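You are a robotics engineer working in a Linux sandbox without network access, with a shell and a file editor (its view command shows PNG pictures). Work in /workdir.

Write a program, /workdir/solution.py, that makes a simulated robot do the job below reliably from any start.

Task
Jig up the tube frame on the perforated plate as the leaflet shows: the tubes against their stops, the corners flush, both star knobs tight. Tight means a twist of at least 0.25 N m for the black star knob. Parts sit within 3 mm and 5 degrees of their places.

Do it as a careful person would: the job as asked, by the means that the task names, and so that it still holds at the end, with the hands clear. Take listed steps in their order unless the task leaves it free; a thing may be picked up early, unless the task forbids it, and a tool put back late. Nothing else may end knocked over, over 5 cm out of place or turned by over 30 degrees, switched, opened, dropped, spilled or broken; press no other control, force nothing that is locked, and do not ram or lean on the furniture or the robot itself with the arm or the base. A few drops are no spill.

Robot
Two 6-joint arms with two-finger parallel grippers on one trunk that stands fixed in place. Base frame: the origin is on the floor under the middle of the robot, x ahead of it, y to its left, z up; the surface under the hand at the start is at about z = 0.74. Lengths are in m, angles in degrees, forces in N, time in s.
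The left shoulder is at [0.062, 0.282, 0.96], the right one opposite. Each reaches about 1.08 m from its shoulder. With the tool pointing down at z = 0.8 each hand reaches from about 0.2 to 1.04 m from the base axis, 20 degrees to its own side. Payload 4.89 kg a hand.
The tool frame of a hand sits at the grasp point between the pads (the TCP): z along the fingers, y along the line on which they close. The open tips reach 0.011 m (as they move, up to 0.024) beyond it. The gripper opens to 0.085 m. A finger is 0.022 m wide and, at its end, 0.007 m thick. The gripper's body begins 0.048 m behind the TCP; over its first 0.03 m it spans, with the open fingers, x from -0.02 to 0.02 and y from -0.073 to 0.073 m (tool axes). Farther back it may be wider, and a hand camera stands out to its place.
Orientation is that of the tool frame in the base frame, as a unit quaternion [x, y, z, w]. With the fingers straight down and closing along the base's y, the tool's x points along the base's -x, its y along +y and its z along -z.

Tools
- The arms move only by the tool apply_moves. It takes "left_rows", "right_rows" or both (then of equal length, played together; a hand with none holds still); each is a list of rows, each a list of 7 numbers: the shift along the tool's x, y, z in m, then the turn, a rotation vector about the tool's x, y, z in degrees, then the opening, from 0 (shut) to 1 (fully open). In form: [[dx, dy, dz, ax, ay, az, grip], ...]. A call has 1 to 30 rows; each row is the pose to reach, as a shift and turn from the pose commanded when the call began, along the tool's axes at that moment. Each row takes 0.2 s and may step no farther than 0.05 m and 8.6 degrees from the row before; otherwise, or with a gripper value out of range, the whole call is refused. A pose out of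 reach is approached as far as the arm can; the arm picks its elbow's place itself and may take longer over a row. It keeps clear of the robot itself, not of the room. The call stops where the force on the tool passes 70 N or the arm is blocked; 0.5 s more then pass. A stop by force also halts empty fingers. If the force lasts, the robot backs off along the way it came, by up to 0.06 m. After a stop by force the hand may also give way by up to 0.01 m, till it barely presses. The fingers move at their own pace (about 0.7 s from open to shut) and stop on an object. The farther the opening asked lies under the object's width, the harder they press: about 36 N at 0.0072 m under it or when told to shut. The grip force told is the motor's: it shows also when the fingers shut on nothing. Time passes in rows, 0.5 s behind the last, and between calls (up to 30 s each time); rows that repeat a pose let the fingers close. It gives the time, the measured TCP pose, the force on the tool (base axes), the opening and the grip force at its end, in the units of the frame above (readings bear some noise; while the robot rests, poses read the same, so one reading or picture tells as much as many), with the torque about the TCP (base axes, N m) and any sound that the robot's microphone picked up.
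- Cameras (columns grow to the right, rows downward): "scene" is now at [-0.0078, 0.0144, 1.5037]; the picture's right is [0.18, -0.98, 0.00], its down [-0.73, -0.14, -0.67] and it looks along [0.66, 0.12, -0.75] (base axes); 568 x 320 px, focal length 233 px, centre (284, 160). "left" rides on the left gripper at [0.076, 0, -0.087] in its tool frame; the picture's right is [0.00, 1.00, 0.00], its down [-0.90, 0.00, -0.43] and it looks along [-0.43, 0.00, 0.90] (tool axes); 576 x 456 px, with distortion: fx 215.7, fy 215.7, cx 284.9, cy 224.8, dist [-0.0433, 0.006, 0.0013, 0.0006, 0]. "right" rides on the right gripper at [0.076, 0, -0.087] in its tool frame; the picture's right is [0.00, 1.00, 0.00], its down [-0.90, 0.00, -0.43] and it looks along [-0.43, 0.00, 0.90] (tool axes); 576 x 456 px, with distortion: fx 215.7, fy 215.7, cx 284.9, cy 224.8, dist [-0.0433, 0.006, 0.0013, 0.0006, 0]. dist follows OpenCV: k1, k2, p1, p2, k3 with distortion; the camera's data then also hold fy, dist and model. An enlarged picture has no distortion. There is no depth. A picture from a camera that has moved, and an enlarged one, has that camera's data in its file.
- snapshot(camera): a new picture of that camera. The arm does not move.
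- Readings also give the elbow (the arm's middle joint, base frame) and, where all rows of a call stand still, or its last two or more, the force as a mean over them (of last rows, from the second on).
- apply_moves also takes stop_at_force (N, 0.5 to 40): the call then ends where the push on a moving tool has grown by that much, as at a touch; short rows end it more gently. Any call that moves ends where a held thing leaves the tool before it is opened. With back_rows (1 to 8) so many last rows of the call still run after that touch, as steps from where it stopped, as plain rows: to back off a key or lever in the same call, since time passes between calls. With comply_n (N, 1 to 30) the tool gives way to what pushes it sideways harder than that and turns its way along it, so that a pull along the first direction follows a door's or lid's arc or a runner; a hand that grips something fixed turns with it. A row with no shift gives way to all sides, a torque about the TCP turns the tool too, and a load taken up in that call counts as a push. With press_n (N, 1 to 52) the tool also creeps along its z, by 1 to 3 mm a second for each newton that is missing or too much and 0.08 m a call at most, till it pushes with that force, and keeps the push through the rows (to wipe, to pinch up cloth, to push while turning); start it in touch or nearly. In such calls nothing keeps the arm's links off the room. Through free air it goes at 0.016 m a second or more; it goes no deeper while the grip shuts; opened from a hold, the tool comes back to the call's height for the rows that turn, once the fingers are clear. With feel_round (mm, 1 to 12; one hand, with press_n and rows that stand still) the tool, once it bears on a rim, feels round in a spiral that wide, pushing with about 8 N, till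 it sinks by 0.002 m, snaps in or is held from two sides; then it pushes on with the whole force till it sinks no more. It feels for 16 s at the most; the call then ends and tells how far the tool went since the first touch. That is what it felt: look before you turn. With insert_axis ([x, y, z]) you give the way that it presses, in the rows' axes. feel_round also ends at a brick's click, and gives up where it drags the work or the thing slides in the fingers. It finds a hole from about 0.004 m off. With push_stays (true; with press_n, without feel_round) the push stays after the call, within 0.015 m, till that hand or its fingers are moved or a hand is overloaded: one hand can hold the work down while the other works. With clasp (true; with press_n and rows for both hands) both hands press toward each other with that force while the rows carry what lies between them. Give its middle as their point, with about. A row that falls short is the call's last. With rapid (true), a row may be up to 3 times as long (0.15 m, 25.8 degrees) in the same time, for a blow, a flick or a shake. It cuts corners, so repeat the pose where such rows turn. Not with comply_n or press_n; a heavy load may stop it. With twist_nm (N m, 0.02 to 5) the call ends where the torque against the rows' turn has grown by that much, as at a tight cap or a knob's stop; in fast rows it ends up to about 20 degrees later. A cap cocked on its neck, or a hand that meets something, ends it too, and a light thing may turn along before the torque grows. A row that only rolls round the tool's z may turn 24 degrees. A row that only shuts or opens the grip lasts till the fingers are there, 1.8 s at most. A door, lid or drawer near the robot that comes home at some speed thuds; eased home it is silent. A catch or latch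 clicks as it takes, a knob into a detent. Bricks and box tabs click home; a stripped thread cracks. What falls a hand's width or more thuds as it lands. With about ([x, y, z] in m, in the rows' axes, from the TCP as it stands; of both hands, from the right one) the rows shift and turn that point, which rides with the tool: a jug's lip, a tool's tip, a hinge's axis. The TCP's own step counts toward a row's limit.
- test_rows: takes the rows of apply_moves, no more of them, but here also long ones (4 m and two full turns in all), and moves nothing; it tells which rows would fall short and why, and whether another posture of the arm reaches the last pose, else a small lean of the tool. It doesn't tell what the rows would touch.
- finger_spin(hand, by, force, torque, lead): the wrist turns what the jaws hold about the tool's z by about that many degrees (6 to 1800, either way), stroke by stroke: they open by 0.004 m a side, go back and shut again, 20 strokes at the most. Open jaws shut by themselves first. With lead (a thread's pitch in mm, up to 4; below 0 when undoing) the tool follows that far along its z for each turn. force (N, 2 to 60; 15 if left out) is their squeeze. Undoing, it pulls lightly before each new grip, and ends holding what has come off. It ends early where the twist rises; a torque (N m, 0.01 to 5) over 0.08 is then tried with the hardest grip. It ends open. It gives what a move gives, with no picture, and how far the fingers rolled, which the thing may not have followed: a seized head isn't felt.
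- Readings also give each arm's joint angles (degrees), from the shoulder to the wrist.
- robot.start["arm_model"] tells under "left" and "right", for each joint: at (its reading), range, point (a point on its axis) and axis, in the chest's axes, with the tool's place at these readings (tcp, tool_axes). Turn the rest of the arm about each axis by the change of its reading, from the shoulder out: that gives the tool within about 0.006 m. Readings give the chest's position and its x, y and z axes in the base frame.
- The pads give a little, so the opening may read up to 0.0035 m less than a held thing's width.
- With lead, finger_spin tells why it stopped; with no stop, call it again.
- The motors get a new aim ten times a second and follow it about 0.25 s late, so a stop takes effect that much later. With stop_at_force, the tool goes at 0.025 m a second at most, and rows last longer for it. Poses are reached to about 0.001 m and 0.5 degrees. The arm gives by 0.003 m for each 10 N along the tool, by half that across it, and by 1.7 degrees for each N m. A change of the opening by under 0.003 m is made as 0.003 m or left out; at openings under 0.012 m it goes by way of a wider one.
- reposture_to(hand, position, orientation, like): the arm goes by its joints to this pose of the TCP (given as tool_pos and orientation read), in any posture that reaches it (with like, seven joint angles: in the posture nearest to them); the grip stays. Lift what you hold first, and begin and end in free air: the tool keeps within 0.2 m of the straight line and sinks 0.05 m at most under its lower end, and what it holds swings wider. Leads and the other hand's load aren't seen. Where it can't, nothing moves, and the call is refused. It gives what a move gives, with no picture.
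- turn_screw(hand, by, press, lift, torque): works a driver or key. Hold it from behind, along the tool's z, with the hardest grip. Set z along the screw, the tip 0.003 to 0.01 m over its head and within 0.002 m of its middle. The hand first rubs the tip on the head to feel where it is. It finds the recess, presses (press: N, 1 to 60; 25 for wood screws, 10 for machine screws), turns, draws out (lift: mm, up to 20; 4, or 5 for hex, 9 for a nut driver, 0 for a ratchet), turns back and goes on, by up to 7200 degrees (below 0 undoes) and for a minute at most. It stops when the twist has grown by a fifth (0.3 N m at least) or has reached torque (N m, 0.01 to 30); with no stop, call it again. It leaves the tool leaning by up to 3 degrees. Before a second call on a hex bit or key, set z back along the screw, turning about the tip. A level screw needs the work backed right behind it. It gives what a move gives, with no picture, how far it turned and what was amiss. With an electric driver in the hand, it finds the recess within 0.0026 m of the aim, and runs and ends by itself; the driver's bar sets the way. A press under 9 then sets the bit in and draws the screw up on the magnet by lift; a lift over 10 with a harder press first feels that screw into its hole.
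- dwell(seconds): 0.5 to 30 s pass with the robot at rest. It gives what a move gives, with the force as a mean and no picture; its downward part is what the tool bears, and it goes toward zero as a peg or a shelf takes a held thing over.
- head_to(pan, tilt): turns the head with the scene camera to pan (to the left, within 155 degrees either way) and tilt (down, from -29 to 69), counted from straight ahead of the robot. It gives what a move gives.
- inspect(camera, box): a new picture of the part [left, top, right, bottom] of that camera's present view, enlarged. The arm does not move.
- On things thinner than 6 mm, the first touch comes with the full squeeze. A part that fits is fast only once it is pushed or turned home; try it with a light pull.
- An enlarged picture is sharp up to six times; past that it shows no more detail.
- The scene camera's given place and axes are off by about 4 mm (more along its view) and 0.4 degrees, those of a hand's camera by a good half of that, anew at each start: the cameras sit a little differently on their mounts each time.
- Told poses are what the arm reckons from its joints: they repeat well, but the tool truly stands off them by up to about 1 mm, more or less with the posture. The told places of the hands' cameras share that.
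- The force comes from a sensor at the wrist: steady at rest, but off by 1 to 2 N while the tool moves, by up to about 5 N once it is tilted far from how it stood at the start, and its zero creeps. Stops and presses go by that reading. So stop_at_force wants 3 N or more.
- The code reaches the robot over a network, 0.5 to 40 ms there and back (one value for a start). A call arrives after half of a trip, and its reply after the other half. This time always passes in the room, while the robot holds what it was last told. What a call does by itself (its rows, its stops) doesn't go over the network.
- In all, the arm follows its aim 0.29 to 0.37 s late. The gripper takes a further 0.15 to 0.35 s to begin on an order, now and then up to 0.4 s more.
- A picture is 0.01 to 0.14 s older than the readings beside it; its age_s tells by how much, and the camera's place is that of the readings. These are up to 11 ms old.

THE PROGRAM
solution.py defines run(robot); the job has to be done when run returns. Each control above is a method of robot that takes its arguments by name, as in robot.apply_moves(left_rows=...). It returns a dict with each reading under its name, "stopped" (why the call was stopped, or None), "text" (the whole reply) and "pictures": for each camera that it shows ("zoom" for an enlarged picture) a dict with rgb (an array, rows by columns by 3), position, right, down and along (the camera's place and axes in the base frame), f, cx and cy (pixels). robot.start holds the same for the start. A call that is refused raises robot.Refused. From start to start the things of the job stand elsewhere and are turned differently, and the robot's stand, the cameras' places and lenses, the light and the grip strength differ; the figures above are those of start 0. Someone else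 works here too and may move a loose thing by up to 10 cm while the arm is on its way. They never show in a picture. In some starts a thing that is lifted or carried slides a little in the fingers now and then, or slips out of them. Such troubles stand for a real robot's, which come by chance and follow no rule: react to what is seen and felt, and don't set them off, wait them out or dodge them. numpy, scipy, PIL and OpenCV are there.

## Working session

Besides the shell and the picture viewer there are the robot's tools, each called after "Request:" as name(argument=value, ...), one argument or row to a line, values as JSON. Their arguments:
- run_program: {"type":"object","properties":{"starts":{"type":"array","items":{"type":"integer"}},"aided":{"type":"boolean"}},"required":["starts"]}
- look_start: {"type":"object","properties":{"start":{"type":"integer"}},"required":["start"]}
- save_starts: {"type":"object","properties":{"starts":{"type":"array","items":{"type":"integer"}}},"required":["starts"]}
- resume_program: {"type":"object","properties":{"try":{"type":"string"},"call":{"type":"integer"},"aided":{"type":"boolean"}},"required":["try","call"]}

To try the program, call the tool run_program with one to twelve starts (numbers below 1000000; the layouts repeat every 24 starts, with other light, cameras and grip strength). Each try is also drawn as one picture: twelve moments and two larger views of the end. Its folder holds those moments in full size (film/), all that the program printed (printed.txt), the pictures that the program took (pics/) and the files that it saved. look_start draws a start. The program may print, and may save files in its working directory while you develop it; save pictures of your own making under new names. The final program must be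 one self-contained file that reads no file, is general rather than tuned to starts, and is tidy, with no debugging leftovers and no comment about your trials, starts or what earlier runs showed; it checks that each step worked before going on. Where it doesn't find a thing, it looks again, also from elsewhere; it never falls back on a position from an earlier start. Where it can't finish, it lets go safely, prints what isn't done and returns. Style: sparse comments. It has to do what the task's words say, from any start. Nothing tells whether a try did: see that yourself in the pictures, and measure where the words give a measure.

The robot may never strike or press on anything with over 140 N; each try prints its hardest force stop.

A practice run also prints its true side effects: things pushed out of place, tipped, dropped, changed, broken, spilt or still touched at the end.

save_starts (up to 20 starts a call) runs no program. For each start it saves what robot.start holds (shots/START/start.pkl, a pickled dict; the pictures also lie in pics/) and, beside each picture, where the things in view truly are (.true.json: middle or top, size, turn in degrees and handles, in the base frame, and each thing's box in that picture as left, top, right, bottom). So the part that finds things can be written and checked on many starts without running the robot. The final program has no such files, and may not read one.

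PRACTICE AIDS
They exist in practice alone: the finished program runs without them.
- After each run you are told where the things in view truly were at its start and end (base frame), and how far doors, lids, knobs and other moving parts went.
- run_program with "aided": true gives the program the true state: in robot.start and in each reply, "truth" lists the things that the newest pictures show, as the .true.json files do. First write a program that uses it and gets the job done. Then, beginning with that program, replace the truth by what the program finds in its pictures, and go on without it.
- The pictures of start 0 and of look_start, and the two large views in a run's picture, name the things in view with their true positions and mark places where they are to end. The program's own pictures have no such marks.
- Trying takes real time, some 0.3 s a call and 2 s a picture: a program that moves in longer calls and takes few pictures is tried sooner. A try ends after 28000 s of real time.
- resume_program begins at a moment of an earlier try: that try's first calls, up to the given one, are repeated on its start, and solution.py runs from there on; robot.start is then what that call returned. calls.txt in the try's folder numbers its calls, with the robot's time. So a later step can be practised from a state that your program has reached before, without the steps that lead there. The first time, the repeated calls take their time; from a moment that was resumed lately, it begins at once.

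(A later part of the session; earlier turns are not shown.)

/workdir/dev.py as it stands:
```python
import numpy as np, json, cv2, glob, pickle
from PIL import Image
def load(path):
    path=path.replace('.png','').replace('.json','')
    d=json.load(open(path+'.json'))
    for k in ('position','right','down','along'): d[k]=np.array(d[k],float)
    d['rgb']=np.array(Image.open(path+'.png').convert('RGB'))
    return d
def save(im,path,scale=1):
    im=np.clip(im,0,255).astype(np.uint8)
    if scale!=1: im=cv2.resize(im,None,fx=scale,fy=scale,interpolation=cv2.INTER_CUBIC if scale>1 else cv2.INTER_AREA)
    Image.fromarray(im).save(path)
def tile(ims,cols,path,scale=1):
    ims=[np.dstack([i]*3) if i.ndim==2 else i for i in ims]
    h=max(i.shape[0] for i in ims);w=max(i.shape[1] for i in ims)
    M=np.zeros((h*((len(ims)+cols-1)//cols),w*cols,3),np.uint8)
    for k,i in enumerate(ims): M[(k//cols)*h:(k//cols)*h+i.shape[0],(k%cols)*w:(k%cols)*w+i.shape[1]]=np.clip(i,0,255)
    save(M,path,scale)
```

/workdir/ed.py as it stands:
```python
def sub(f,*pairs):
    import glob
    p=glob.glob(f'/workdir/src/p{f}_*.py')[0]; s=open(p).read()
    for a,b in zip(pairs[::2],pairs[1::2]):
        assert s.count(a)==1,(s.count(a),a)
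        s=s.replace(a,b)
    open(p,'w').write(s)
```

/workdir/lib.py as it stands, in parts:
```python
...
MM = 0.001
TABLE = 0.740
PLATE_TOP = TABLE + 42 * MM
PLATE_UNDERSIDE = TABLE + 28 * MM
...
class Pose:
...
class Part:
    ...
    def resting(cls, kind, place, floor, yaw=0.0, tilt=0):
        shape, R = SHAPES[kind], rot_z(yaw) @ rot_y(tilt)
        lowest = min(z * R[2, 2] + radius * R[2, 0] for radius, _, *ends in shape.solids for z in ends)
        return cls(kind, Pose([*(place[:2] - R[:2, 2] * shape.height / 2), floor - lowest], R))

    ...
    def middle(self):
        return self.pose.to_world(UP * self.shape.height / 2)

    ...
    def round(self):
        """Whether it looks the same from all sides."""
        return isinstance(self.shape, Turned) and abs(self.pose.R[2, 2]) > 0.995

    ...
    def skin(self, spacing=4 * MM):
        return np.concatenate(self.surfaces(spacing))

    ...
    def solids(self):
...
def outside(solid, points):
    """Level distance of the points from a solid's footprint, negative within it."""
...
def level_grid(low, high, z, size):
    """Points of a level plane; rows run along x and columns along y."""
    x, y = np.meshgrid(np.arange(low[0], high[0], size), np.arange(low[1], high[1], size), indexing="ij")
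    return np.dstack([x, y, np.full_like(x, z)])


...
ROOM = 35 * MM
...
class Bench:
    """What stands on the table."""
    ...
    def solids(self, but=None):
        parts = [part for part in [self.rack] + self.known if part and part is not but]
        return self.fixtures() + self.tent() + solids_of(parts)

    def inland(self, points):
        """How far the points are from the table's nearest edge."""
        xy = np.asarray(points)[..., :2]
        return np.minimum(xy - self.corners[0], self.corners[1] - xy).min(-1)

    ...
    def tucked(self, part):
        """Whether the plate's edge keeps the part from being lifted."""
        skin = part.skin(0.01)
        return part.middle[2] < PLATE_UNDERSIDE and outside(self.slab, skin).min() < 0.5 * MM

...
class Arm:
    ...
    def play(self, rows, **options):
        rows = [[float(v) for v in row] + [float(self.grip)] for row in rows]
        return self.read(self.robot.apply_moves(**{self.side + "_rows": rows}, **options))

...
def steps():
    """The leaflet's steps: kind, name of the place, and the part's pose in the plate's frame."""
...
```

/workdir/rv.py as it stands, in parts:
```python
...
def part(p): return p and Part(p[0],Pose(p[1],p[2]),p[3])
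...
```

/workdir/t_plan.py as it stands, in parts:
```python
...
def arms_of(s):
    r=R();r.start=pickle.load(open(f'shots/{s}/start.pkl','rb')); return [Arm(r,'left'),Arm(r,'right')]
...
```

```bash
cd /workdir && cat runs/031_start14/printed.txt | head -40; ls runs/031_start14/pics | wc -l; ls runs/031_start14/pics | head -70; cat ds.py; cat x_debug.py; cat build.sh; ls shots
```

```text
no stop is within reach; looking again
no stop is within reach; looking again
no stop is within reach; looking again
no stop is within reach; looking again
no stop is within reach; looking again
no stop is within reach; looking again
no stop is within reach; looking again
Stopped: a stop could not be put in place
Not done: stop at F5, pin at D2, pin at D4, long tube at B5-F5, long tube at B1-F1, short tube at A3, short tube at G3, cross plate at D3, bar at B3, bar at F3, ring at B3, ring at F3, knob at B3, knob at F3
188
000_left.json
000_left.png
000_right.json
000_right.png
000_scene.json
000_scene.png
004_zoom.json
004_zoom.png
006_zoom.json
006_zoom.png
009_zoom.json
009_zoom.png
011_zoom.json
011_zoom.png
014_zoom.json
014_zoom.png
016_zoom.json
016_zoom.png
018_zoom.json
018_zoom.png
021_zoom.json
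021_zoom.png
025_zoom.json
025_zoom.png
027_zoom.json
027_zoom.png
030_zoom.json
030_zoom.png
032_zoom.json
032_zoom.png
035_zoom.json
035_zoom.png
037_zoom.json
037_zoom.png
039_zoom.json
039_zoom.png
042_zoom.json
042_zoom.png
046_zoom.json
046_zoom.png
053_zoom.json
053_zoom.png
061_zoom.json
061_zoom.png
063_zoom.json
063_zoom.png
071_zoom.json
071_zoom.png
078_zoom.json
078_zoom.png
081_zoom.json
081_zoom.png
088_zoom.json
088_zoom.png
095_zoom.json
095_zoom.png
097_zoom.json
097_zoom.png
106_zoom.json
106_zoom.png
113_zoom.json
113_zoom.png
117_zoom.json
117_zoom.png
124_zoom.json
124_zoom.png
130_zoom.json
130_zoom.png
134_zoom.json
134_zoom.png
import pickle,glob,json
from lib import *
from dev import *
def survey(s):
    d=pickle.load(open(f'runs/016_start{s}/survey.pkl','rb'))
    out=[]
    for v in d['views']:
        m=d[v['side']]
        mount=Pose(m[0],m[1])
        if s==0 and v['side']=='right': mount=Pose(m[0]+np.array([0,.0022,.0046]),m[1])
        w=View(v['pic'],mount,Pose(*v['tool']),v['opening']);w.tag=v['tag'];w.side=v['side'];w.truth=v['truth']
        out.append(w)
    m=d['left']
    return out,Pose([m[2][0],m[2][1],PLATE_TOP],m[3])
def truth(s):
    T={}
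    vs,_=survey(s)
    for v in vs:
        for t in v.truth or []:
            T[(t['name'],tuple(np.round(t['centre'],3)))]=t
    return list(T.values())
def overlay(v,shape,pose,held=False,margin=20,size=380):
    pts,uv,n,_=v.outline(shape,pose,held)
    allp=v.project(pose.to_world(shape.edges(pose.to_local(v.camera.p))[0]))
    c=(allp.min(0)+allp.max(0))/2;h=(allp.max(0)-allp.min(0)).max()/2+margin;k=size/(2*h)
    M=np.array([[k,0,size/2-k*(c[0]-.5)],[0,k,size/2-k*(c[1]-.5)]])
    im=cv2.warpAffine(v.rgb*(0.75+.25*v.free[...,None]),M,(size,size),flags=cv2.INTER_CUBIC)
    im=np.ascontiguousarray(np.clip(im,0,255).astype(np.uint8))
    if len(uv):
        off,f=v.edge_offsets(uv,n,1.5,1)
        for q,o,g in zip(uv,off,f):
            q=(q-c)*k+size/2
            cv2.circle(im,(int(round(q[0])),int(round(q[1]))),1,(0,255,0) if g and abs(o)<1.2 else (255,0,0),-1)
    return im


# ======== development logging only
import pickle as _pickle, time as _time
_run = run
TRUTH = {}
def run(robot):
    log = open("log.txt", "w"); views = []; events = []
    def P(*a):
        print(*a, file=log, flush=True)
    np.set_printoptions(precision=4, suppress=True, linewidth=200)
    play, look, read = Arm.play, Arm.look, Arm.read
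    def _read(self, reply):
        self.reply = reply; self.force = np.array(reply[self.side + "_force"]); return read(self, reply)
    Arm.read = _read
    class Tap:
        def __getattr__(self, n): return getattr(robot, n)
        def inspect(self, **k):
            r = robot.inspect(**k); TRUTH[len(views)] = r.get("truth") or []; return r
    def _play(self, rows, **o):
        r = play(self, rows, **o)
        P(f"  t{r['t']:.1f} {self.side[0]} n{len(rows)} {o or ''} aim {self.aim[:3]} {self.aim[3:].round(1)} w{self.opening*1e3:.1f} F{self.force.round(1)} T{self.torque.round(2)}", r["stopped"] or "", r.get("sound") or "")
        if "feel_round" in o or "twist_nm" in o: P("     ", [l for l in r["text"].splitlines() if not l.startswith(("left_", "right_", "chest", "head", "t:"))])
        return r
    def _look(self, *a, **k):
        v = look(self, *a, **k); v.n = len(views)
        views.append(dict(light=True, n=v.n, mount=self.mount and (self.mount.p, self.mount.R), tool=(v.tool.p, v.tool.R), opening=v.opening, told=(v.told.p, v.told.R), f=v.f, centre=v.centre, side=self.side, t=self.reply["t"], truth=TRUTH.get(v.n)))
        P(f"  look #{v.n}")
        return v
    Arm.play, Arm.look = _play, _look
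    def show(x):
        if isinstance(x, Part): return f"<{x.kind} {x.middle} b{x.bearing:.1f} t{np.degrees(np.arccos(np.clip(x.pose.R[2,2],-1,1))):.0f} m{x.merit:.2f}>"
        if isinstance(x, Pose): return f"<{x.p} {turn_of(x.R).round(1)}>"
        if isinstance(x, Transfer): return f"[{x.arm.side} {show(x.part)} pick{x.pick} place{x.place} open{x.grasp.opening:.3f} c{x.cost:.1f}]"
        if isinstance(x, Slide): return f"[{x.arm.side} {show(x.part)} pick{x.pick} shift{x.shifts} c{x.cost:.1f}]"
        if isinstance(x, View): return f"#{x.n}"
        if isinstance(x, list) and x: return f"{len(x)}x{show(x[0])}"
        return str(x) if isinstance(x, (str, float, int, bool, np.ndarray, np.bool_, type(None))) else type(x).__name__
    def note(kind, v, **k): views[v.n].setdefault("notes", []).append(dict(what=kind, **k))
    pk = lambda p: p and (p.kind, p.pose.p, p.pose.R, p.merit)
    def state(b): return dict(plate=(b.plate.p, b.plate.R), rack=pk(b.rack), leaflet=pk(b.leaflet), bare=b.bare, corners=b.corners, loose=[pk(p) for p in b.loose], placed=[pk(p) for p in b.placed], misses=list(b.misses))
    def dump(): _pickle.dump(views, open("views.pkl", "wb")); _pickle.dump(events, open("events.pkl", "wb"))
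    def wrap_(name):
        f = getattr(Job, name)
        def g(self, *a, **k):
            P(name, *map(show, a))
            if name in ("search", "step_toward", "tighten"): dump()
            if name in ("study", "search", "step_toward", "peek"):
                events.append(dict(what=name, bench=state(self.bench), n=len(views), args=[pk(p) for p in a[0]] if name == "study" else pk(a[0]) if name == "step_toward" else None, arm=self.arm.side)); e = events[-1]
            try: r = f(self, *a, **k)
            except Exception as x:
                P(" !", name, repr(x)); raise
            if r is not None: P(" ->", name, show(r))
            if name == "study":
                e["result"] = pk(r); c = (r or a[0][0]).middle; rel = lambda c: ((np.array(c) - [*self.bench.plate.p[:2], TABLE]) * 1e3).round().astype(int)
                T = [t for i in range(e["n"], len(views)) for t in TRUTH.get(i, []) if np.linalg.norm(t["centre"] - c) < .03]
                t = min(T, key=lambda t: np.linalg.norm(t["centre"] - c), default=None)
                line = f"STUDY {a[0][0].kind} g{a[0][0].merit:.2f} at {rel(c)} -> " + (f"{r.kind} t{np.degrees(np.arccos(np.clip(r.pose.R[2,2],-1,1))):.0f} m{r.merit:.2f}" if r else "None") + (f" | true t{t['tilt']} err {((c - t['centre']) * 1e3).round().astype(int)}" if t else "")
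                P(line); print(line)
            if name == "search":
                P("   missing", {k: self.bench.missing(k) for k in COUNTS if self.bench.missing(k)}, "plate", show(self.bench.plate)); [P("   ", show(p)) for p in self.bench.loose]
            if name == "as_seen": note("target", a[0], part=r.kind, pose=(r.pose.p, r.pose.R), goal=(a[1].pose.p, a[1].pose.R), plate=(self.bench.plate.p, self.bench.plate.R))
            return r
        setattr(Job, name, g)
    for n in "look_again search study step_toward take look_at as_seen insert set_down fit_in drag draw peek check empty_hand tighten".split(): wrap_(n)
    G = globals(); fh, cf = G["fit_held"], G["confirmed"]
    def _fh(view, load):
        both = fh(view, load); r = both[0]; d = r.p - load.pose.p
        P("   held", load.kind, "d", (d * 1e3).round(2), "turn", turn_of(r.R @ load.pose.R.T).round(1), "alt", ((both[1].p - load.pose.p) * 1e3).round(1))
        note("held", view, part=load.kind, before=(load.pose.p, load.pose.R), pose=(r.p, r.R)); return both
    def _cf(view, part, span):
        r = cf(view, part, span)
        if view.camera.p[2] < 1.08:
            P("   confirmed", show(r), "d", None if r is None else ((r.middle - part.middle) * 1e3).round(2))
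            note("confirm", view, part=part.kind, before=(part.pose.p, part.pose.R), pose=r and (r.pose.p, r.pose.R))
        return r
    G["fit_held"], G["confirmed"] = _fh, _cf
    try: _run(Tap())
    finally:
        import resource; dump(); P("rss", resource.getrusage(0).ru_maxrss // 1024, "cpu", round(_time.process_time()))
#!/bin/sh
cd /workdir; cat src/p[0-9]_*.py > lib.py; cat lib.py $1 > solution.py
0
1
10
11
2
3
4
5
6
7
8
9
```

Request:
save_starts(
  starts=[14],
)

```text
shots/14: start.pkl, pics/000_scene.true.json, pics/000_right.true.json, pics/000_left.true.json
```

```bash
cd /workdir && cat > t_14.py <<'E'
from t_syn import *
T={}
for f in glob.glob('shots/14/pics/*.true.json'):
    d=json.load(open(f))
    for t in (d if isinstance(d,list) else d.get('things',d)):
        T[(t['name'],tuple(np.round(t.get('centre',t.get('top',[0])),3)))]=t
for k,t in T.items(): print(k,{a:b for a,b in t.items() if a not in('name','box','centre')})
E
python t_14.py
```

```text
('silver stop', (np.float64(0.52), np.float64(0.23), np.float64(0.766))) {'size': [0.025, 0.025, 0.04], 'yaw': -90.0, 'tilt': 0, 'foot_top_z': [0.746, 0.786]}
('silver stop', (np.float64(0.508), np.float64(0.105), np.float64(0.76))) {'size': [0.025, 0.025, 0.04], 'yaw': -57.0, 'tilt': 0, 'foot_top_z': [0.74, 0.78]}
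('silver stop', (np.float64(0.522), np.float64(0.284), np.float64(0.76))) {'size': [0.025, 0.025, 0.04], 'yaw': 90.0, 'tilt': 0, 'foot_top_z': [0.74, 0.78]}
('silver stop', (np.float64(0.57), np.float64(0.18), np.float64(0.766))) {'size': [0.025, 0.025, 0.04], 'yaw': -90.0, 'tilt': 0, 'foot_top_z': [0.746, 0.786]}
('silver stop', (np.float64(0.62), np.float64(0.23), np.float64(0.766))) {'size': [0.025, 0.025, 0.04], 'yaw': -90.0, 'tilt': 0, 'foot_top_z': [0.746, 0.786]}
('silver stop', (np.float64(0.62), np.float64(0.18), np.float64(0.766))) {'size': [0.025, 0.025, 0.04], 'yaw': -90.0, 'tilt': 0, 'foot_top_z': [0.746, 0.786]}
('brass locating pin', (np.float64(0.696), np.float64(0.361), np.float64(0.764))) {'size': [0.022, 0.022, 0.048], 'yaw': -5.0, 'tilt': 0, 'foot_top_z': [0.74, 0.788]}
('brass locating pin', (np.float64(0.789), np.float64(0.022), np.float64(0.764))) {'size': [0.022, 0.022, 0.048], 'yaw': 113.0, 'tilt': 0, 'foot_top_z': [0.74, 0.788]}
('long square tube', (np.float64(0.667), np.float64(-0.258), np.float64(0.752))) {'size': [0.274, 0.025, 0.025], 'yaw': -6.0, 'tilt': 0, 'foot_top_z': [0.74, 0.765]}
('short square tube', (np.float64(0.606), np.float64(-0.427), np.float64(0.752))) {'size': [0.123, 0.025, 0.025], 'yaw': 144.0, 'tilt': 0, 'foot_top_z': [0.74, 0.765]}
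('orange clamp bar', (np.float64(0.8), np.float64(0.495), np.float64(0.746))) {'size': [0.04, 0.16, 0.012], 'yaw': 140.0, 'tilt': 0, 'foot_top_z': [0.74, 0.752]}
('thrust ring', (np.float64(0.597), np.float64(0.322), np.float64(0.744))) {'size': [0.027, 0.027, 0.009], 'yaw': -98.0, 'tilt': 0, 'foot_top_z': [0.74, 0.749]}
('long square tube', (np.float64(0.615), np.float64(-0.333), np.float64(0.752))) {'size': [0.274, 0.025, 0.025], 'yaw': -3.0, 'tilt': 0, 'foot_top_z': [0.74, 0.765]}
('short square tube', (np.float64(0.763), np.float64(-0.409), np.float64(0.752))) {'size': [0.123, 0.025, 0.025], 'yaw': -166.0, 'tilt': 0, 'foot_top_z': [0.74, 0.765]}
('orange clamp bar', (np.float64(0.574), np.float64(0.383), np.float64(0.746))) {'size': [0.04, 0.16, 0.012], 'yaw': -98.0, 'tilt': 0, 'foot_top_z': [0.74, 0.752]}
('thrust ring', (np.float64(0.607), np.float64(0.443), np.float64(0.744))) {'size': [0.027, 0.027, 0.009], 'yaw': 179.0, 'tilt': 0, 'foot_top_z': [0.74, 0.749]}
```

```bash
cd /workdir && cat src/p1_geometry.py
```

```text
"""Jig up the tube frame on the perforated plate, in the leaflet's order.

Stops go in B1 F1 A3 G3 B5 F5 and pins in D2 D4; then come the long tubes, short tubes,
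cross plate, clamp bars, thrust rings and star knobs. Lengths are in m, angles in degrees.
"""
import copy
from collections import Counter, namedtuple
from dataclasses import dataclass, replace
from functools import cache
from itertools import chain, islice, product, zip_longest

import cv2
import numpy as np
from scipy.optimize import least_squares
from scipy.spatial.transform import Rotation

MM = 0.001
TABLE = 0.740
PLATE_TOP = TABLE + 42 * MM
PLATE_UNDERSIDE = TABLE + 28 * MM
RACK_TOP = TABLE + 24 * MM
STUD_TOP = PLATE_TOP + 62 * MM
SHANK = 18 * MM
HOLE_PITCH = 50 * MM
THREAD_PITCH = 1.5 * MM
STUDS = ("B3", "F3")
HOLES = [c + r for c in "ABCDEFG" for r in "12345" if c + r not in STUDS]
UP = np.array([0.0, 0.0, 1.0])
DOWN = np.diag([-1.0, 1.0, -1.0])


# ---------------------------------------------------------------- geometry

def turn(vector):
    return Rotation.from_rotvec(np.asarray(vector, float), degrees=True).as_matrix()


def turn_of(matrix):
    return Rotation.from_matrix(matrix).as_rotvec(degrees=True)


def rot_y(angle):
    c, s = np.cos(np.radians(angle)), np.sin(np.radians(angle))
    return np.array([[c, 0, s], [0, 1, 0], [-s, 0, c]])


def rot_z(angle):
    c, s = np.cos(np.radians(angle)), np.sin(np.radians(angle))
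    return np.array([[c, -s, 0], [s, c, 0], [0, 0, 1]])


def unit(v):
    return v / (np.linalg.norm(v, axis=-1, keepdims=True) + 1e-12)


def wrap(angle, period=360):
    return (angle + period / 2) % period - period / 2


def heading(v):
    return float(np.degrees(np.arctan2(v[1], v[0])))


def from_vertical(v):
    return float(np.degrees(np.arccos(np.clip(v[2], -1, 1))))


def apart(a, b):
    return float(np.hypot(a[0] - b[0], a[1] - b[1]))


class Pose:
    def __init__(self, p, R=None):
        self.p = np.array(p, float)
        self.R = np.eye(3) if R is None else R

    def __matmul__(self, other):
        return Pose(self.p + self.R @ other.p, self.R @ other.R)

    def inverse(self):
        return Pose(-self.R.T @ self.p, self.R.T)

    def to_world(self, points):
        return np.asarray(points) @ self.R.T + self.p

    def to_local(self, points):
        return (np.asarray(points) - self.p) @ self.R

    def shifted(self, shift):
        return Pose(self.p + shift, self.R)

    @property
    def yaw(self):
        return heading(self.R[:, 0])


def hole(name):
    """A hole's place in the plate's frame, whose origin is the middle of its top."""
    return np.array([int(name[1]) - 3, 3 - "ABCDEFG".index(name[0]), 0]) * HOLE_PITCH


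# ---------------------------------------------------------------- shapes

def circle(radius, z, centre=(0, 0), lobes=0.0, count=None):
    """Points of a level circle (or six-lobed star) and their tangents."""
    count = count or int(np.clip(radius * 4000, 16, 72))
    a = np.linspace(0, 2 * np.pi, count, endpoint=False)[:, None] + [0, 1e-3]
    r = radius * (1 + lobes * np.cos(6 * a))
    points = np.stack([centre[0] + r * np.cos(a), centre[1] + r * np.sin(a), z + 0 * a], -1)
    return points[:, 0], unit(points[:, 1] - points[:, 0])


def segment(a, b, count):
    a, b = np.array(a, float), np.array(b, float)
    share = (np.arange(count)[:, None] + 0.5) / count
    return a + share * (b - a), np.tile(unit(b - a), (count, 1))


def joined(curves):
    return tuple(np.concatenate(c) for c in zip(*curves))


class Turned:
    """A part turned about its z axis; the profile holds (radius, z, lobes) in mm, from the foot up."""

    def __init__(self, profile, solids, bore=()):
        self.profile = np.array([(r * MM, z * MM, lobes) for r, z, lobes in profile])
        self.bore = [(r * MM, z * MM) for r, z in bore]
        self.solids = [(r * MM, None, z0 * MM, z1 * MM) for r, z0, z1 in solids]
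        self.height = self.profile[-1, 1]
        self.radius = max(s[0] for s in self.solids)

    def contains(self, points):
        r, z, lobes = self.profile.T
        z = z + np.arange(len(z)) * 1e-9
        outer = np.interp(points[..., 2], z, r, left=0, right=0)
        angle = np.arctan2(points[..., 1], points[..., 0])
        outer = outer * (1 + np.interp(points[..., 2], z, lobes) * np.cos(6 * angle))
        radial = np.hypot(points[..., 0], points[..., 1])
        inner = np.interp(points[..., 2], *np.array(self.bore).T[::-1]) + 0.05 * MM if self.bore else -1
        return (radial < outer - 0.05 * MM) & (radial > inner)

    def edges(self, eye, held):
        """The rims and outline that can be seen from the eye."""
        curves = [circle(r, z, lobes=lobes) for r, z, lobes in self.profile]
        curves += [circle(r, z) for r, z in self.bore]
        toward, distance = np.arctan2(eye[1], eye[0]), np.hypot(eye[0], eye[1])
        for (r0, z0, lobes), (r1, z1, _) in zip(self.profile, self.profile[1:]):
            if r0 == r1 and not lobes and distance > 2 * r0:
                for a in toward + np.arccos(r0 / distance) * np.array([-1, 1]):
                    x, y = r0 * np.cos(a), r0 * np.sin(a)
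                    curves.append(segment((x, y, z0), (x, y, z1), int((z1 - z0) / (1.5 * MM))))
        points, tangents = joined(curves)
        steps = np.geomspace(0.3 * MM, 60 * MM, 40)[:, None]
        seen = ~self.contains(points[:, None] + unit(eye - points)[:, None] * steps).any(1)
        return points[seen], tangents[seen]


class Block:
    """A bar or tube along its x axis, with holes through its top; sizes in mm."""

    def __init__(self, length, width, height, holes=(), rounding=0.0):
        self.length, self.width, self.height = length * MM, width * MM, height * MM
        self.holes = [(x * MM, r * MM) for x, r in holes]
        self.rounding = rounding * MM
        self.solids = [(self.length / 2, self.width / 2, 0, self.height)]
        self.radius = np.hypot(self.length, self.width) / 2

    def contains(self, points):
        x, y, z = np.moveaxis(points, -1, 0)
        inside = (abs(x) < self.length / 2) & (abs(y) < self.width / 2) & (z >= 0) & (z <= self.height)
        for at, radius in self.holes:
            inside &= np.hypot(x - at, y) > radius
        return inside

    def edges(self, eye, held):
        """The top's edges and, where no neighbour can hide it, the end that faces the eye."""
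        a, b, h, r = self.length / 2, self.width / 2 - self.rounding, self.height, self.rounding
        curves = [segment((s * a, -b, h), (s * a, b, h), 20) for s in (-1, 1)]
        for s in (-1, 1):
            if held and s * eye[0] > a + 0.1 * eye[2]:
                curves += [segment((s * a, -b, z), (s * a, b, z), 20) for z in ((0, h - r) if r else (0,))]
                curves += [segment((s * a, y, r), (s * a, y, h - r), int(h / 0.002)) for y in {-b - r, -b, b, b + r}]
            ray = unit(np.array([b - s * eye[1], eye[2] - h + r]))
            y, z = r * (ray[::-1] if ray[0] > -0.1 else np.full(2, 0.7))
            curves.append(segment((-a, s * (b + y), h - r + z), (a, s * (b + y), h - r + z), 40))
        return joined(curves + [circle(radius, h, (x, 0), count=32) for x, radius in self.holes])


class Plate:
    rims = joined([circle(8 * MM, 0, hole(name), count=20) for name in HOLES])

    def edges(self, eye, held):
        return self.rims


SHAPES = {
    "stop": Turned([(6.9, 0, 0), (7.7, 0.8, 0), (7.7, 18, 0), (12.5, 18, 0), (12.5, 39, 0), (11.5, 40, 0)],
                   [(7.7, 0, 18), (12.5, 18, 40)]),
    "pin": Turned([(6.9, 0, 0), (7.7, 0.8, 0), (7.7, 18, 0), (11, 18, 0), (11, 25.3, 0), (10.3, 26, 0),
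                   (6, 26, 0), (6, 41, 0), (3.5, 48, 0)], [(7.7, 0, 18), (11, 18, 26), (6, 26, 48)]),
    "ring": Turned([(13, 0, 0), (13.8, 0.8, 0), (13.8, 8.2, 0), (13, 9, 0)], [(13.8, 0, 9)],
                   bore=[(6.3, 0), (5.3, 1), (5.3, 8), (6.3, 9)]),
    "knob": Turned([(10, 0, 0), (10, 12, 0), (20.7, 12, 0.06), (20.7, 23, 0.06), (18.3, 26, 0.06)],
                   [(10, 0, 12), (22, 12, 26)]),
    "long tube": Block(274, 25, 25, rounding=2),
    "short tube": Block(123, 25, 25, rounding=2),
    "cross plate": Block(123, 40, 10, holes=[(-50, 6.4), (50, 6.4)]),
    "bar": Block(160, 40, 12, holes=[(0, 5.5)]),
    "plate": Plate(),
    "rack": Block(195, 95, 24),
    "leaflet": Block(24, 420, 1),
}
COUNTS = {"stop": 6, "pin": 2, "long tube": 2, "short tube": 2, "cross plate": 1, "bar": 2, "ring": 2, "knob": 2}
COLOURS = dict.fromkeys(SHAPES, "metal") | {"pin": "brass", "knob": "black", "bar": "orange", "rack": "blue"}
TILTS = dict.fromkeys(SHAPES, (0,)) | {"stop": (0, 90, 180), "pin": (0, 90), "knob": (0, 50, 90, 180)}


@dataclass(eq=False)
class Part:
    kind: str
    pose: Pose
    merit: float = 0.0

    @classmethod
    def resting(cls, kind, place, floor, yaw=0.0, tilt=0):
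        shape, R = SHAPES[kind], rot_z(yaw) @ rot_y(tilt)
        lowest = min(z * R[2, 2] + radius * R[2, 0] for radius, _, *ends in shape.solids for z in ends)
        return cls(kind, Pose([*(place[:2] - R[:2, 2] * shape.height / 2), floor - lowest], R))

    @property
    def shape(self):
        return SHAPES[self.kind]

    @property
    def colour(self):
        return COLOURS[self.kind]

    @property
    def middle(self):
        return self.pose.to_world(UP * self.shape.height / 2)

    @property
    def tilt(self):
        """The nearest of the tilts at which the part can rest."""
        angle = from_vertical(self.pose.R[:, 2])
        return min(TILTS[self.kind], key=lambda tilt: abs(tilt - angle))

    @property
    def round(self):
        """Whether it looks the same from all sides."""
        return isinstance(self.shape, Turned) and abs(self.pose.R[2, 2]) > 0.995

    @property
    def axis(self):
        return self.pose.R[:, 0 if isinstance(self.shape, Block) else 2]

    @property
    def bearing(self):
        return heading(self.axis)

    @property
    def level(self):
        """The pose rolled about the part's axis till its y axis is level."""
        pitch = from_vertical(self.axis) - 90 * isinstance(self.shape, Block)
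        return self.turned(rot_z(self.bearing) @ rot_y(pitch)).pose

    def turned(self, R):
        return replace(self, pose=Pose(self.middle - R[:, 2] * self.shape.height / 2, R))

    def shifted(self, shift):
        return replace(self, pose=self.pose.shifted(shift))

    def settled(self, floor):
        rest = Part.resting(self.kind, self.middle, floor, self.bearing, self.tilt)
        return rest if isinstance(self.shape, Block) else rest.turned(rest.pose.R @ self.level.R.T @ self.pose.R)

    def surfaces(self, spacing):
        return [self.pose.to_world(surface(*solid, spacing)) for solid in self.shape.solids]

    def skin(self, spacing=4 * MM):
        return np.concatenate(self.surfaces(spacing))

    def heights(self):
        z = self.skin(1)[:, 2]
        return z.min(), z.max()

    def solids(self):
        solids = []
        for points in self.surfaces(1):
            foot = Pose([*points.mean(0)[:2], points[:, 2].min()], rot_z(self.bearing))
            a, b, _ = abs(foot.to_local(points)).max(0)
            solids.append(Solid(foot, a, None if self.round else b, points[:, 2].max()))
        return solids


# An upright box with half sizes a and b, or a cylinder of radius a, from its foot to its top.
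Solid = namedtuple("Solid", "foot a b top")


def box_grid(low, high, spacing):
    """Points on the surface of a box."""
    counts = [int(np.ceil(abs(b - a) / spacing)) + 1 for a, b in zip(low, high)]
    index = np.indices(counts).reshape(3, -1).T
    last = np.maximum(np.array(counts) - 1, 1)
    return low + (high - low) * (index / last)[((index == 0) | (index == last)).any(1)]


def surface(a, b, z0, z1, spacing):
    if b is None:
        return np.concatenate([circle(a, z, count=24)[0] for z in np.linspace(z0, z1, 4)])
    return box_grid(np.array([-a, -b, z0]), np.array([a, b, z1]), spacing)


def outside(solid, points):
    """Level distance of the points from a solid's footprint, negative within it."""
    place, a, b, _ = solid
    x, y, _ = np.moveaxis(place.to_local(points), -1, 0)
    if b is None:
        return np.hypot(x, y) - a
    x, y = abs(x) - a, abs(y) - b
    return np.hypot(np.maximum(x, 0), np.maximum(y, 0)) + np.minimum(np.maximum(x, y), 0)


def clearance(points, solids, under=False):
    """The least gap to the solids, a gap above one counting fourfold. With under, the room below them is free."""
    least = 0.05
    low, high = points.min(0), points.max(0)
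    for solid in solids:
        place, a, b, top = solid
        reach = a + (b or 0) + max(least, 0)
        if (place.p[:2] > low[:2] - reach).all() and (place.p[:2] < high[:2] + reach).all():
            near = points[(points[:, 2] < top + max(least, 0) / 4) & (points[:, 2] > under * place.p[2])]
            if len(near):
                least = min(least, float(np.maximum(outside(solid, near), 4 * (near[:, 2] - top)).min()))
    return least


# ---------------------------------------------------------------- the hand's outline

FULL_OPENING = 0.085


def tip_reach(opening):
    """How far the finger tips stand beyond the TCP."""
    link = 57.5 * MM
    return 24 * MM - link + np.sqrt(link ** 2 - (opening / 2 - 5.7 * MM) ** 2)


def hand_boxes(opening):
    """Fingers, links and palm as (low corner, high corner) in the tool frame."""
    tip, pad = tip_reach(opening), opening / 2
    boxes = []
    for half_x, inner, outer, start, end in ((11, 0, 7.5, 0, 38), (8, 7, 14, 6, 40), (14, 0, 22, 39, 48),
                                             (19, 0, 32, 45, 60), (20, -4, 42, 60, 80)):
        low = np.array([-half_x * MM, pad + inner * MM, tip - end * MM])
        high = np.array([half_x * MM, min(pad + outer * MM, 0.076), tip - start * MM])
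        boxes += [(low, high), (low * [1, -1, 1], high * [1, -1, 1])]
    boxes.append((np.array([-0.021, -0.074, -0.085]), np.array([0.021, 0.074, -0.047])))
    return boxes


@cache
def hand_points(opening):
    """Points on the hand, its camera and the wrist, in the tool frame."""
    boxes = hand_boxes(opening)
    points = [box_grid(*box, (3.8 if k < 4 else 7) * MM) for k, box in enumerate(boxes)]
    points.append(box_grid(np.array([0.02, -0.024, -0.125]), np.array([0.108, 0.024, -0.076]), 9 * MM))
    points += [circle(0.04 if z > -0.17 else 0.065, z, count=24)[0] for z in np.arange(-0.085, -0.3, -0.02)]
    return np.concatenate(points)
```

```bash
cd /workdir && cat t_mc.py; cat ed.py; cat src/p2_camera.py
```

```text
from t_plan import *
def case(seed,kinds):
    rng=np.random.default_rng(seed); s=int(rng.integers(12)); kind=kinds[rng.integers(len(kinds))]
    arms=arms_of(s); B=pickle.load(open(f'v/bench{s}.pkl','rb'))
    G=[Part(k,B.plate@pose) for k,_,pose in steps()]
    n=int(rng.choice([i for i,g in enumerate(G) if g.kind==kind]))
    for g in G[:n+1]:
        src=min([p for p in B.loose if p.kind==g.kind],key=lambda p:apart(p.middle,g.middle)); B.loose.remove(src)
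    B.placed=G[:n]
    while True:
        u=rng.uniform(0,1)**1.7; xy=(src.middle*(1-u)+G[n].middle*u)[:2]+rng.normal(0,.03,2)
        tilt={'stop':rng.choice([90,90,90,0,180]),'pin':90,'knob':rng.choice([0,50,50,180])}.get(kind,0)
        yaw=rng.uniform(0,360) if rng.random()<.6 else rng.normal(0,8)+180*rng.integers(2)
        for floor in ([TABLE,RACK_TOP,PLATE_TOP] if rng.random()<.3 else [PLATE_TOP,RACK_TOP,TABLE]):
            p=Part.resting(kind,xy,floor,yaw,int(tilt))
            base={PLATE_TOP:B.slab,RACK_TOP:B.rack.solids()[0]}.get(floor)
            if base and outside(base,p.middle)>-.004: continue
            if floor==TABLE and (outside(B.slab,p.middle)<-.025 or outside(B.rack.solids()[0],p.middle)<0): continue
            sk=p.skin(); sk=sk[sk[:,2]>floor+.001]
            if clearance(sk,B.solids(),under=True)>0 and B.inland(p.middle)>.01:
                B.loose.append(p); return s,arms,B,G,n,p
if __name__=="__main__":
    kinds=sys.argv[3].split(',')
    for seed in range(int(sys.argv[1]),int(sys.argv[2])):
        s,arms,B,G,n,p=case(seed,kinds); row=[]; T=time.time()
        ok=all(play(B,arms,g,row) for g in G[n:] if g.kind==p.kind)
        rel=((p.middle-[*B.plate.p[:2],TABLE])*1e3).round().astype(int)
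        print('ok ' if ok else 'BAD',seed,s,n,p.kind,p.tilt,rel,round(p.bearing),f'{time.time()-T:.0f}s',*(row if not ok or any('DRA' in r for r in row) else []),flush=True)
def sub(f,*pairs):
    import glob
    p=glob.glob(f'/workdir/src/p{f}_*.py')[0]; s=open(p).read()
    for a,b in zip(pairs[::2],pairs[1::2]):
        assert s.count(a)==1,(s.count(a),a)
        s=s.replace(a,b)
    open(p,'w').write(s)


# ---------------------------------------------------------------- pictures

def sample(image, uv):
    flat = (uv.reshape(-1, 2) - 0.5).astype(np.float32)
    count = len(flat)
    flat = np.pad(flat, ((0, -count % 512), (0, 0))).reshape(-1, 512, 2)
    values = cv2.remap(image, flat, None, cv2.INTER_LINEAR)
    return values.reshape(-1, *image.shape[2:])[:count].reshape(*uv.shape[:-1], *image.shape[2:])


def ramp(x, start, end):
    return np.clip((x - start) / (end - start), 0, 1)


class View:
    """A picture and its camera. The mount corrects the camera's told place; wood is the table's usual tone."""

    def __init__(self, picture, mount=None, tool=None, opening=None, wood=(-0.25, -0.11, 4.9)):
        self.rgb = np.asarray(picture["rgb"], np.float32)
        u, _, v = np.linalg.svd(np.array([picture[k] for k in ("right", "down", "along")], float).T)
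        self.told = Pose(picture["position"], u @ v)
        self.camera = self.told @ mount if mount else self.told
        self.f, self.centre = picture["f"], np.array([picture["cx"], picture["cy"]])
        self.distortion = picture.get("dist")
        self.tool, self.opening = tool, opening
        self.tensors, self.colours = {}, {}
        red, green, blue = np.moveaxis(np.log(cv2.GaussianBlur(self.rgb, (0, 0), 1) + 6), -1, 0)
        tones = np.dstack([blue - green, green - red, (red + green + blue) / 3])
        wooden = (abs(tones[..., 0] + 0.28) < 0.17) & (abs(tones[..., 1] + 0.11) < 0.13)
        self.wood = np.median(tones[wooden], 0) if wooden.mean() > 0.2 else np.float32(wood)
        self.tones = tones - self.wood
        self.free = np.zeros(self.rgb.shape[:2], np.float32)
        self.free[2:-2, 2:-2] = 1
        self.frame = self.free.copy()
        if tool:
            self.free = self.without([tool.to_world(box_grid(*box, 0.02)) for box in hand_boxes(opening)]).free

    def without(self, bodies):
        """The same view with the outlines of these convex bodies (sets of points) left out."""
        view = copy.copy(self)
        view.free = self.free.copy()
        for points in bodies:
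            points = points[self.camera.to_local(points)[:, 2] > 0.01]
            if len(points):
                pixels = np.clip(self.project(points), -2e4, 2e4).astype(np.int32)
                cv2.fillConvexPoly(view.free, cv2.convexHull(pixels), 0)
        return view

    def colour(self, name):
        """How well each pixel fits a material, judged against the table's wood."""
        if not self.colours:
            a, b, light = np.moveaxis(self.tones, -1, 0)
            cool = 2 * a + 1.4 * b
            grey = ramp(cool, 0.2, 0.55) * ramp(cool, 1.9, 1.5) * ramp(b - 0.73 * a, 0.14, 0.08)
            self.colours |= {
                "metal": grey * ramp(light, -1, 0.1),
                "black": ramp(light, -0.4, -0.7) * ramp(cool, 0.1, 0.4) * ramp(cool, 1.7, 1.3),
                "orange": ramp(b, -0.22, -0.35),
                "brass": ramp(a, -0.15, -0.4) * ramp(b, -0.35, -0.22),
                "blue": ramp(cool, 1.4, 1.8),
                "wood": ramp(abs(cool), 0.45, 0.3),
            }
        return self.colours[name]

    def project(self, points, camera=None):
        q = (camera or self.camera).to_local(points)
        xy = q[..., :2] / np.maximum(q[..., 2:], 1e-3)
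        if self.distortion is not None:
            k1, k2, p1, p2 = self.distortion[:4]
            x, y = xy[..., 0], xy[..., 1]
            r = np.minimum(x * x + y * y, 4)
            gain = 1 + k1 * r + k2 * r * r
            xy = np.stack([x * gain + 2 * p1 * x * y + p2 * (r + 2 * x * x),
                           y * gain + 2 * p2 * x * y + p1 * (r + 2 * y * y)], -1)
        return xy * self.f + self.centre

    def pixel_size(self, point):
        return float(np.linalg.norm(point - self.camera.p)) / self.f

    def shows(self, points):
        return sample(self.free, self.project(points)) > 0.99

    def gradients(self, blur):
        """Colour structure tensor, in units of the picture's noise."""
        if blur not in self.tensors:
            rgb = cv2.GaussianBlur(self.rgb, (0, 0), blur)
            hues = np.diff(np.log(rgb + 25), axis=2)
            image = np.dstack([np.sqrt(rgb.mean(2) + 6), 3 * hues])
            gx, gy = cv2.Sobel(image, -1, 1, 0) * blur / 8, cv2.Sobel(image, -1, 0, 1) * blur / 8
            tensor = np.dstack([(gx * gx).sum(2), (gx * gy).sum(2), (gy * gy).sum(2)])
            noise = np.percentile((tensor[..., 0] + tensor[..., 2])[::3, ::3], 35)
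            self.tensors[blur] = tensor / np.float32(6 * noise + 0.002)
        return self.tensors[blur]

    def edge_strength(self, uv, normals, blur):
        """Squared colour gradient across a curve, less what runs along it."""
        xx, xy, yy = np.moveaxis(sample(self.gradients(blur), uv), -1, 0)
        nx, ny = normals[..., 0], normals[..., 1]
        across = xx * nx * nx + 2 * xy * nx * ny + yy * ny * ny
        return np.maximum(across - 4 * (xx + yy - across), 0)

    def outline(self, shape, pose, held=False):
        """The shape's edge points in view (in its own frame), their pixels, normals and tangents."""
        points, tangents = shape.edges(pose.to_local(self.camera.p), held)
        world = pose.to_world(points)
        uv = self.project(world)
        along = unit(self.project(pose.to_world(points + tangents * 1e-4)) - uv)
        seen = sample(self.free, uv) > 0.99
        if held:
            between = abs(self.tool.to_local(world)[:, 1]) < self.opening / 2 + 1.5 * MM
            seen |= between & (sample(self.frame, uv) > 0.99) & (self.tool.to_local(world)[:, 0] > -0.1)
        return points[seen], uv[seen], (along[:, ::-1] * [1, -1])[seen], tangents[seen]

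    def edge_offsets(self, uv, normals, reach, blur):
        """The offset in pixels from each point to the edge near it, and whether there is one."""
        steps = np.arange(-reach - 1, reach + 1.01, 0.5)
        g = np.sqrt(self.edge_strength(uv[:, None] + normals[:, None] * steps[:, None], normals[:, None], blur))
        peaks = (g[:, 1:-1] >= g[:, :-2]) & (g[:, 1:-1] > g[:, 2:])
        merit = peaks * np.sqrt(g[:, 1:-1]) * np.exp(-0.7 * (steps[1:-1] / reach) ** 2)
        k = merit.argmax(1) + 1
        a, b, c = (g[np.arange(len(g)), np.clip(k + j, 0, len(steps) - 1)] for j in (-2, 0, 2))
        offset = steps[k] + np.clip(0.5 * (a - c) / np.minimum(a - 2 * b + c, -1e-6), -0.5, 0.5)
        return offset, (merit.max(1) > 0) & (b > 1)


def moved(pose, motions, amounts, pivot):
    """The pose after a sum of motions, each a shift and a turn about the pivot."""
    motion = np.asarray(amounts) @ motions
    R = turn(motion[3:])
    return Pose(pivot + R @ (pose.p - pivot) + motion[:3], R @ pose.R)


def shift_along(axis):
    return np.r_[np.asarray(axis) * MM, 0, 0, 0]


def turn_about(axis):
    return np.r_[0, 0, 0, axis]


SLIDE = np.array([shift_along([1, 0, 0]), shift_along([0, 1, 0])])
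SLIDE_AND_TURN = np.vstack([SLIDE, turn_about(UP)])
FREE = np.array([motion(axis) for motion in (shift_along, turn_about) for axis in np.eye(3)])


def search(views, shape, poses, axes, spans, held=False, steps=16):
    """The poses, each shifted along the axes to where its edges match best; the best match first."""
    size = np.mean([view.pixel_size(poses[0].p) for view in views])
    blur = min((1, 2, 3, 5, 8), key=lambda b: abs(b - spans[-1] / size / steps))
    grids = [np.linspace(-s, s, 2 * int(np.ceil(s / size / blur)) + 1) for s in spans]
    shifts = np.stack(np.meshgrid(*grids), -1).reshape(-1, len(spans))
    matches = []
    for pose in poses:
        scores = np.zeros(len(shifts))
        for view in views:
            points, uv, normals, _ = view.outline(shape, pose, held)
            if len(points) >= 20:
                thin = slice(None, None, len(points) * len(views) // 160 + 1)
                world, uv, normals = pose.to_world(points[thin]), uv[thin], normals[thin]
                rates = np.array([(view.project(world + axis * MM) - uv) / MM for axis in axes])
                g = np.sqrt(view.edge_strength(uv + np.tensordot(shifts, rates, 1), normals, blur))
                scores += (g / (g + 2)).mean(1)
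        matches.append((scores.max(), pose.shifted(shifts[scores.argmax()] @ np.array(axes)) if scores.any() else pose))
    return [pose for _, pose in sorted(matches, key=lambda match: -match[0])]


def edge_misfit(view, shape, pose, nudged, reach, held):
    """For each edge point: offset, whether found, whether lengthwise, tolerance, and rates for the nudged poses."""
    points, uv, normals, tangents = view.outline(shape, pose, held)
    if len(points) < 20:
        return np.zeros((0, 4 + len(nudged)))
    offset, found = view.edge_offsets(uv, normals, reach, 1)
    tolerance = np.full(len(uv), np.clip(0.6 * MM / view.pixel_size(pose.p), 1.2, 2))
    rates = [((view.project(other.to_world(points)) - uv) * normals).sum(1) for other in nudged]
    return np.column_stack([offset, found, abs(tangents[:, 0]) > 0.7, tolerance, *rates])


def refine(views, shape, pose, motions, doubt=None, pivot=None, held=False, reaches=(4, 2.5, 1.5)):
    """Fit the shape's edges to the pictures. Gives the pose and the share of edge points that agree."""
    pivot = pose.p if pivot is None else pivot
    weights = 1 / np.array(doubt if doubt is not None else [5.0] * len(motions))
    x, agree = np.zeros(len(motions)), 0.0
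    for reach in reaches:
        now, *nudged = (moved(pose, motions, x + 0.1 * e, pivot) for e in np.eye(len(x) + 1)[:, 1:])
        table = np.concatenate([edge_misfit(view, shape, now, nudged, reach, held) for view in views])
        (offset, found, lengthwise, tolerance), rates = table[:, :4].T, table[:, 4:] / 0.1
        if found.sum() < 12:
            return pose, 0.0
        step = np.zeros(len(x))
        for _ in range(6):
            w = found / (1 + ((offset - rates @ step) / (0.2 + 0.25 * reach)) ** 2) ** 2
            step = np.linalg.solve((rates.T * w) @ rates + np.diag(weights ** 2),
                                   (rates.T * w) @ offset - weights ** 2 * x)
        x += step
        good = found * (abs(offset - rates @ step) < tolerance)
        agree = min(float(good[side].mean()) for side in (lengthwise == 1, lengthwise == 0) if side.sum() >= 10)
    return moved(pose, motions, x, pivot), agree


def level_grid(low, high, z, size):
    """Points of a level plane; rows run along x and columns along y."""
    x, y = np.meshgrid(np.arange(low[0], high[0], size), np.arange(low[1], high[1], size), indexing="ij")
    return np.dstack([x, y, np.full_like(x, z)])


def find_plate(views):
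    """Rough pose of the plate, from its grid of dark holes."""
    size, spots = 2.5 * MM, 0
    grid = level_grid((0.2, -0.7), (1.3, 0.7), PLATE_TOP, size)
    for view in views:
        blue, seen = sample(np.log(view.rgb[..., 2] + 10), view.project(grid)), view.shows(grid)
        closed = cv2.morphologyEx(blue, cv2.MORPH_CLOSE, np.ones((11, 11)))
        dark = np.minimum(closed - blue, 0.5) * seen
        spots = spots + cv2.GaussianBlur(dark, (0, 0), 1.5) - cv2.GaussianBlur(dark, (0, 0), 5)
    best = (0.0, None)
    for yaw in np.arange(-40, 40.1, 1.0):
        kernel = np.zeros((161, 161), np.float32)
        for name in HOLES:
            kernel[tuple(np.round(80 + (rot_z(yaw) @ hole(name))[:2] / size).astype(int))] = 1 / len(HOLES)
        score = cv2.filter2D(spots, -1, kernel, borderType=cv2.BORDER_CONSTANT)
        if score.max() > best[0]:
            best = (float(score.max()), Pose(grid.reshape(-1, 3)[score.argmax()], rot_z(yaw)))
    return best[1] if best[0] > 0.06 else None


def calibrate(views, plate):
    """The camera's mount error and the plate's pose, from views of the plate with the wrist turned."""
    shape = SHAPES["plate"]
    found = []
    for view in views:
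        poses = [plate @ Pose([0, 0, 0], rot_z(a)) for a in (-1, 0, 1)]
        pose = search([view], shape, poses, np.eye(3)[:2], (12 * MM, 12 * MM))[0]
        pose, agree = refine([view], shape, pose, FREE, reaches=(5, 4, 2.5, 1.5))
        points, uv, normals, _ = view.outline(shape, pose)
        offset, good = view.edge_offsets(uv, normals, 1.5, 1)
        if agree > 0.4:
            found.append((view, points[good], (uv + normals * offset[:, None])[good], normals[good]))
    if len(found) < 3:
        return None

    def unpack(x):
        return Pose(x[3:6] * MM, turn(x[6:])), moved(plate, SLIDE_AND_TURN, x[:3], plate.p)

    def misfit(x):
        mount, pose = unpack(x)
        parts = [((v.project(pose.to_world(p), v.told @ mount) - uv) * n).sum(1) for v, p, uv, n in found]
        return np.concatenate(parts + [x[3:6] / 3, x[6:] / 0.4])

    fit = least_squares(misfit, np.zeros(9), loss="soft_l1", f_scale=0.5)
    return unpack(fit.x) if np.median(abs(fit.fun)) < 0.8 else None
```

```bash
cd /workdir && cat > t_14.py <<'E'
from t_syn import *
B0=pickle.load(open('v/bench0.pkl','rb'))
B=Bench(Pose([.645,-.05,PLATE_TOP])); o=np.r_[B.plate.p[:2],0]
B.corners=(o[:2]+[-.2,-.65],o[:2]+[.45,.65])
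B.rack=Part.resting('rack',o+[-.05,.255,0],TABLE)
G=[Part(k,B.plate@p) for k,_,p in steps()]
B.placed=G[:5]
grid=level_grid(*B.corners,TABLE,.02).reshape(-1,3)
B.bare=grid[(np.min([outside(x,grid) for x in B.solids()],0)>ROOM)&(B.inland(grid)>ROOM)]
for dx in (-1,0,.5,1,2):
    B.loose=[Part.resting('stop',np.array([.5075+dx*MM,.105,0]),TABLE)]; B.placed=G[:5]
    row=[]; print(dx,B.tucked(B.loose[0]),play(B,arms_of(14),G[5],row),row)
E
python t_14.py
python - <<'E'
from ed import sub
sub(3,'''        skin = part.skin(0.01)
        return part.middle[2] < PLATE_UNDERSIDE and outside(self.slab, skin).min() < 0.5 * MM
''','''        skin = part.skin(0.01)
        gaps = outside(self.slab, skin)
        beside = gaps[skin[:, 2] > PLATE_UNDERSIDE].min(initial=MM)
        return part.middle[2] < PLATE_UNDERSIDE and gaps.min() < beside - 0.5 * MM
''')
E
sh build.sh; python t_14.py
```

```text
-1 False True []
0 True False ['stop:NONE(0s)']
0.5 True False ['stop:NONE(0s)']
1 True False ['stop:NONE(0s)']
2 True False ['stop:NONE(0s)']
-1 False True []
0 False True []
0.5 False True []
1 False True []
2 False True []
```

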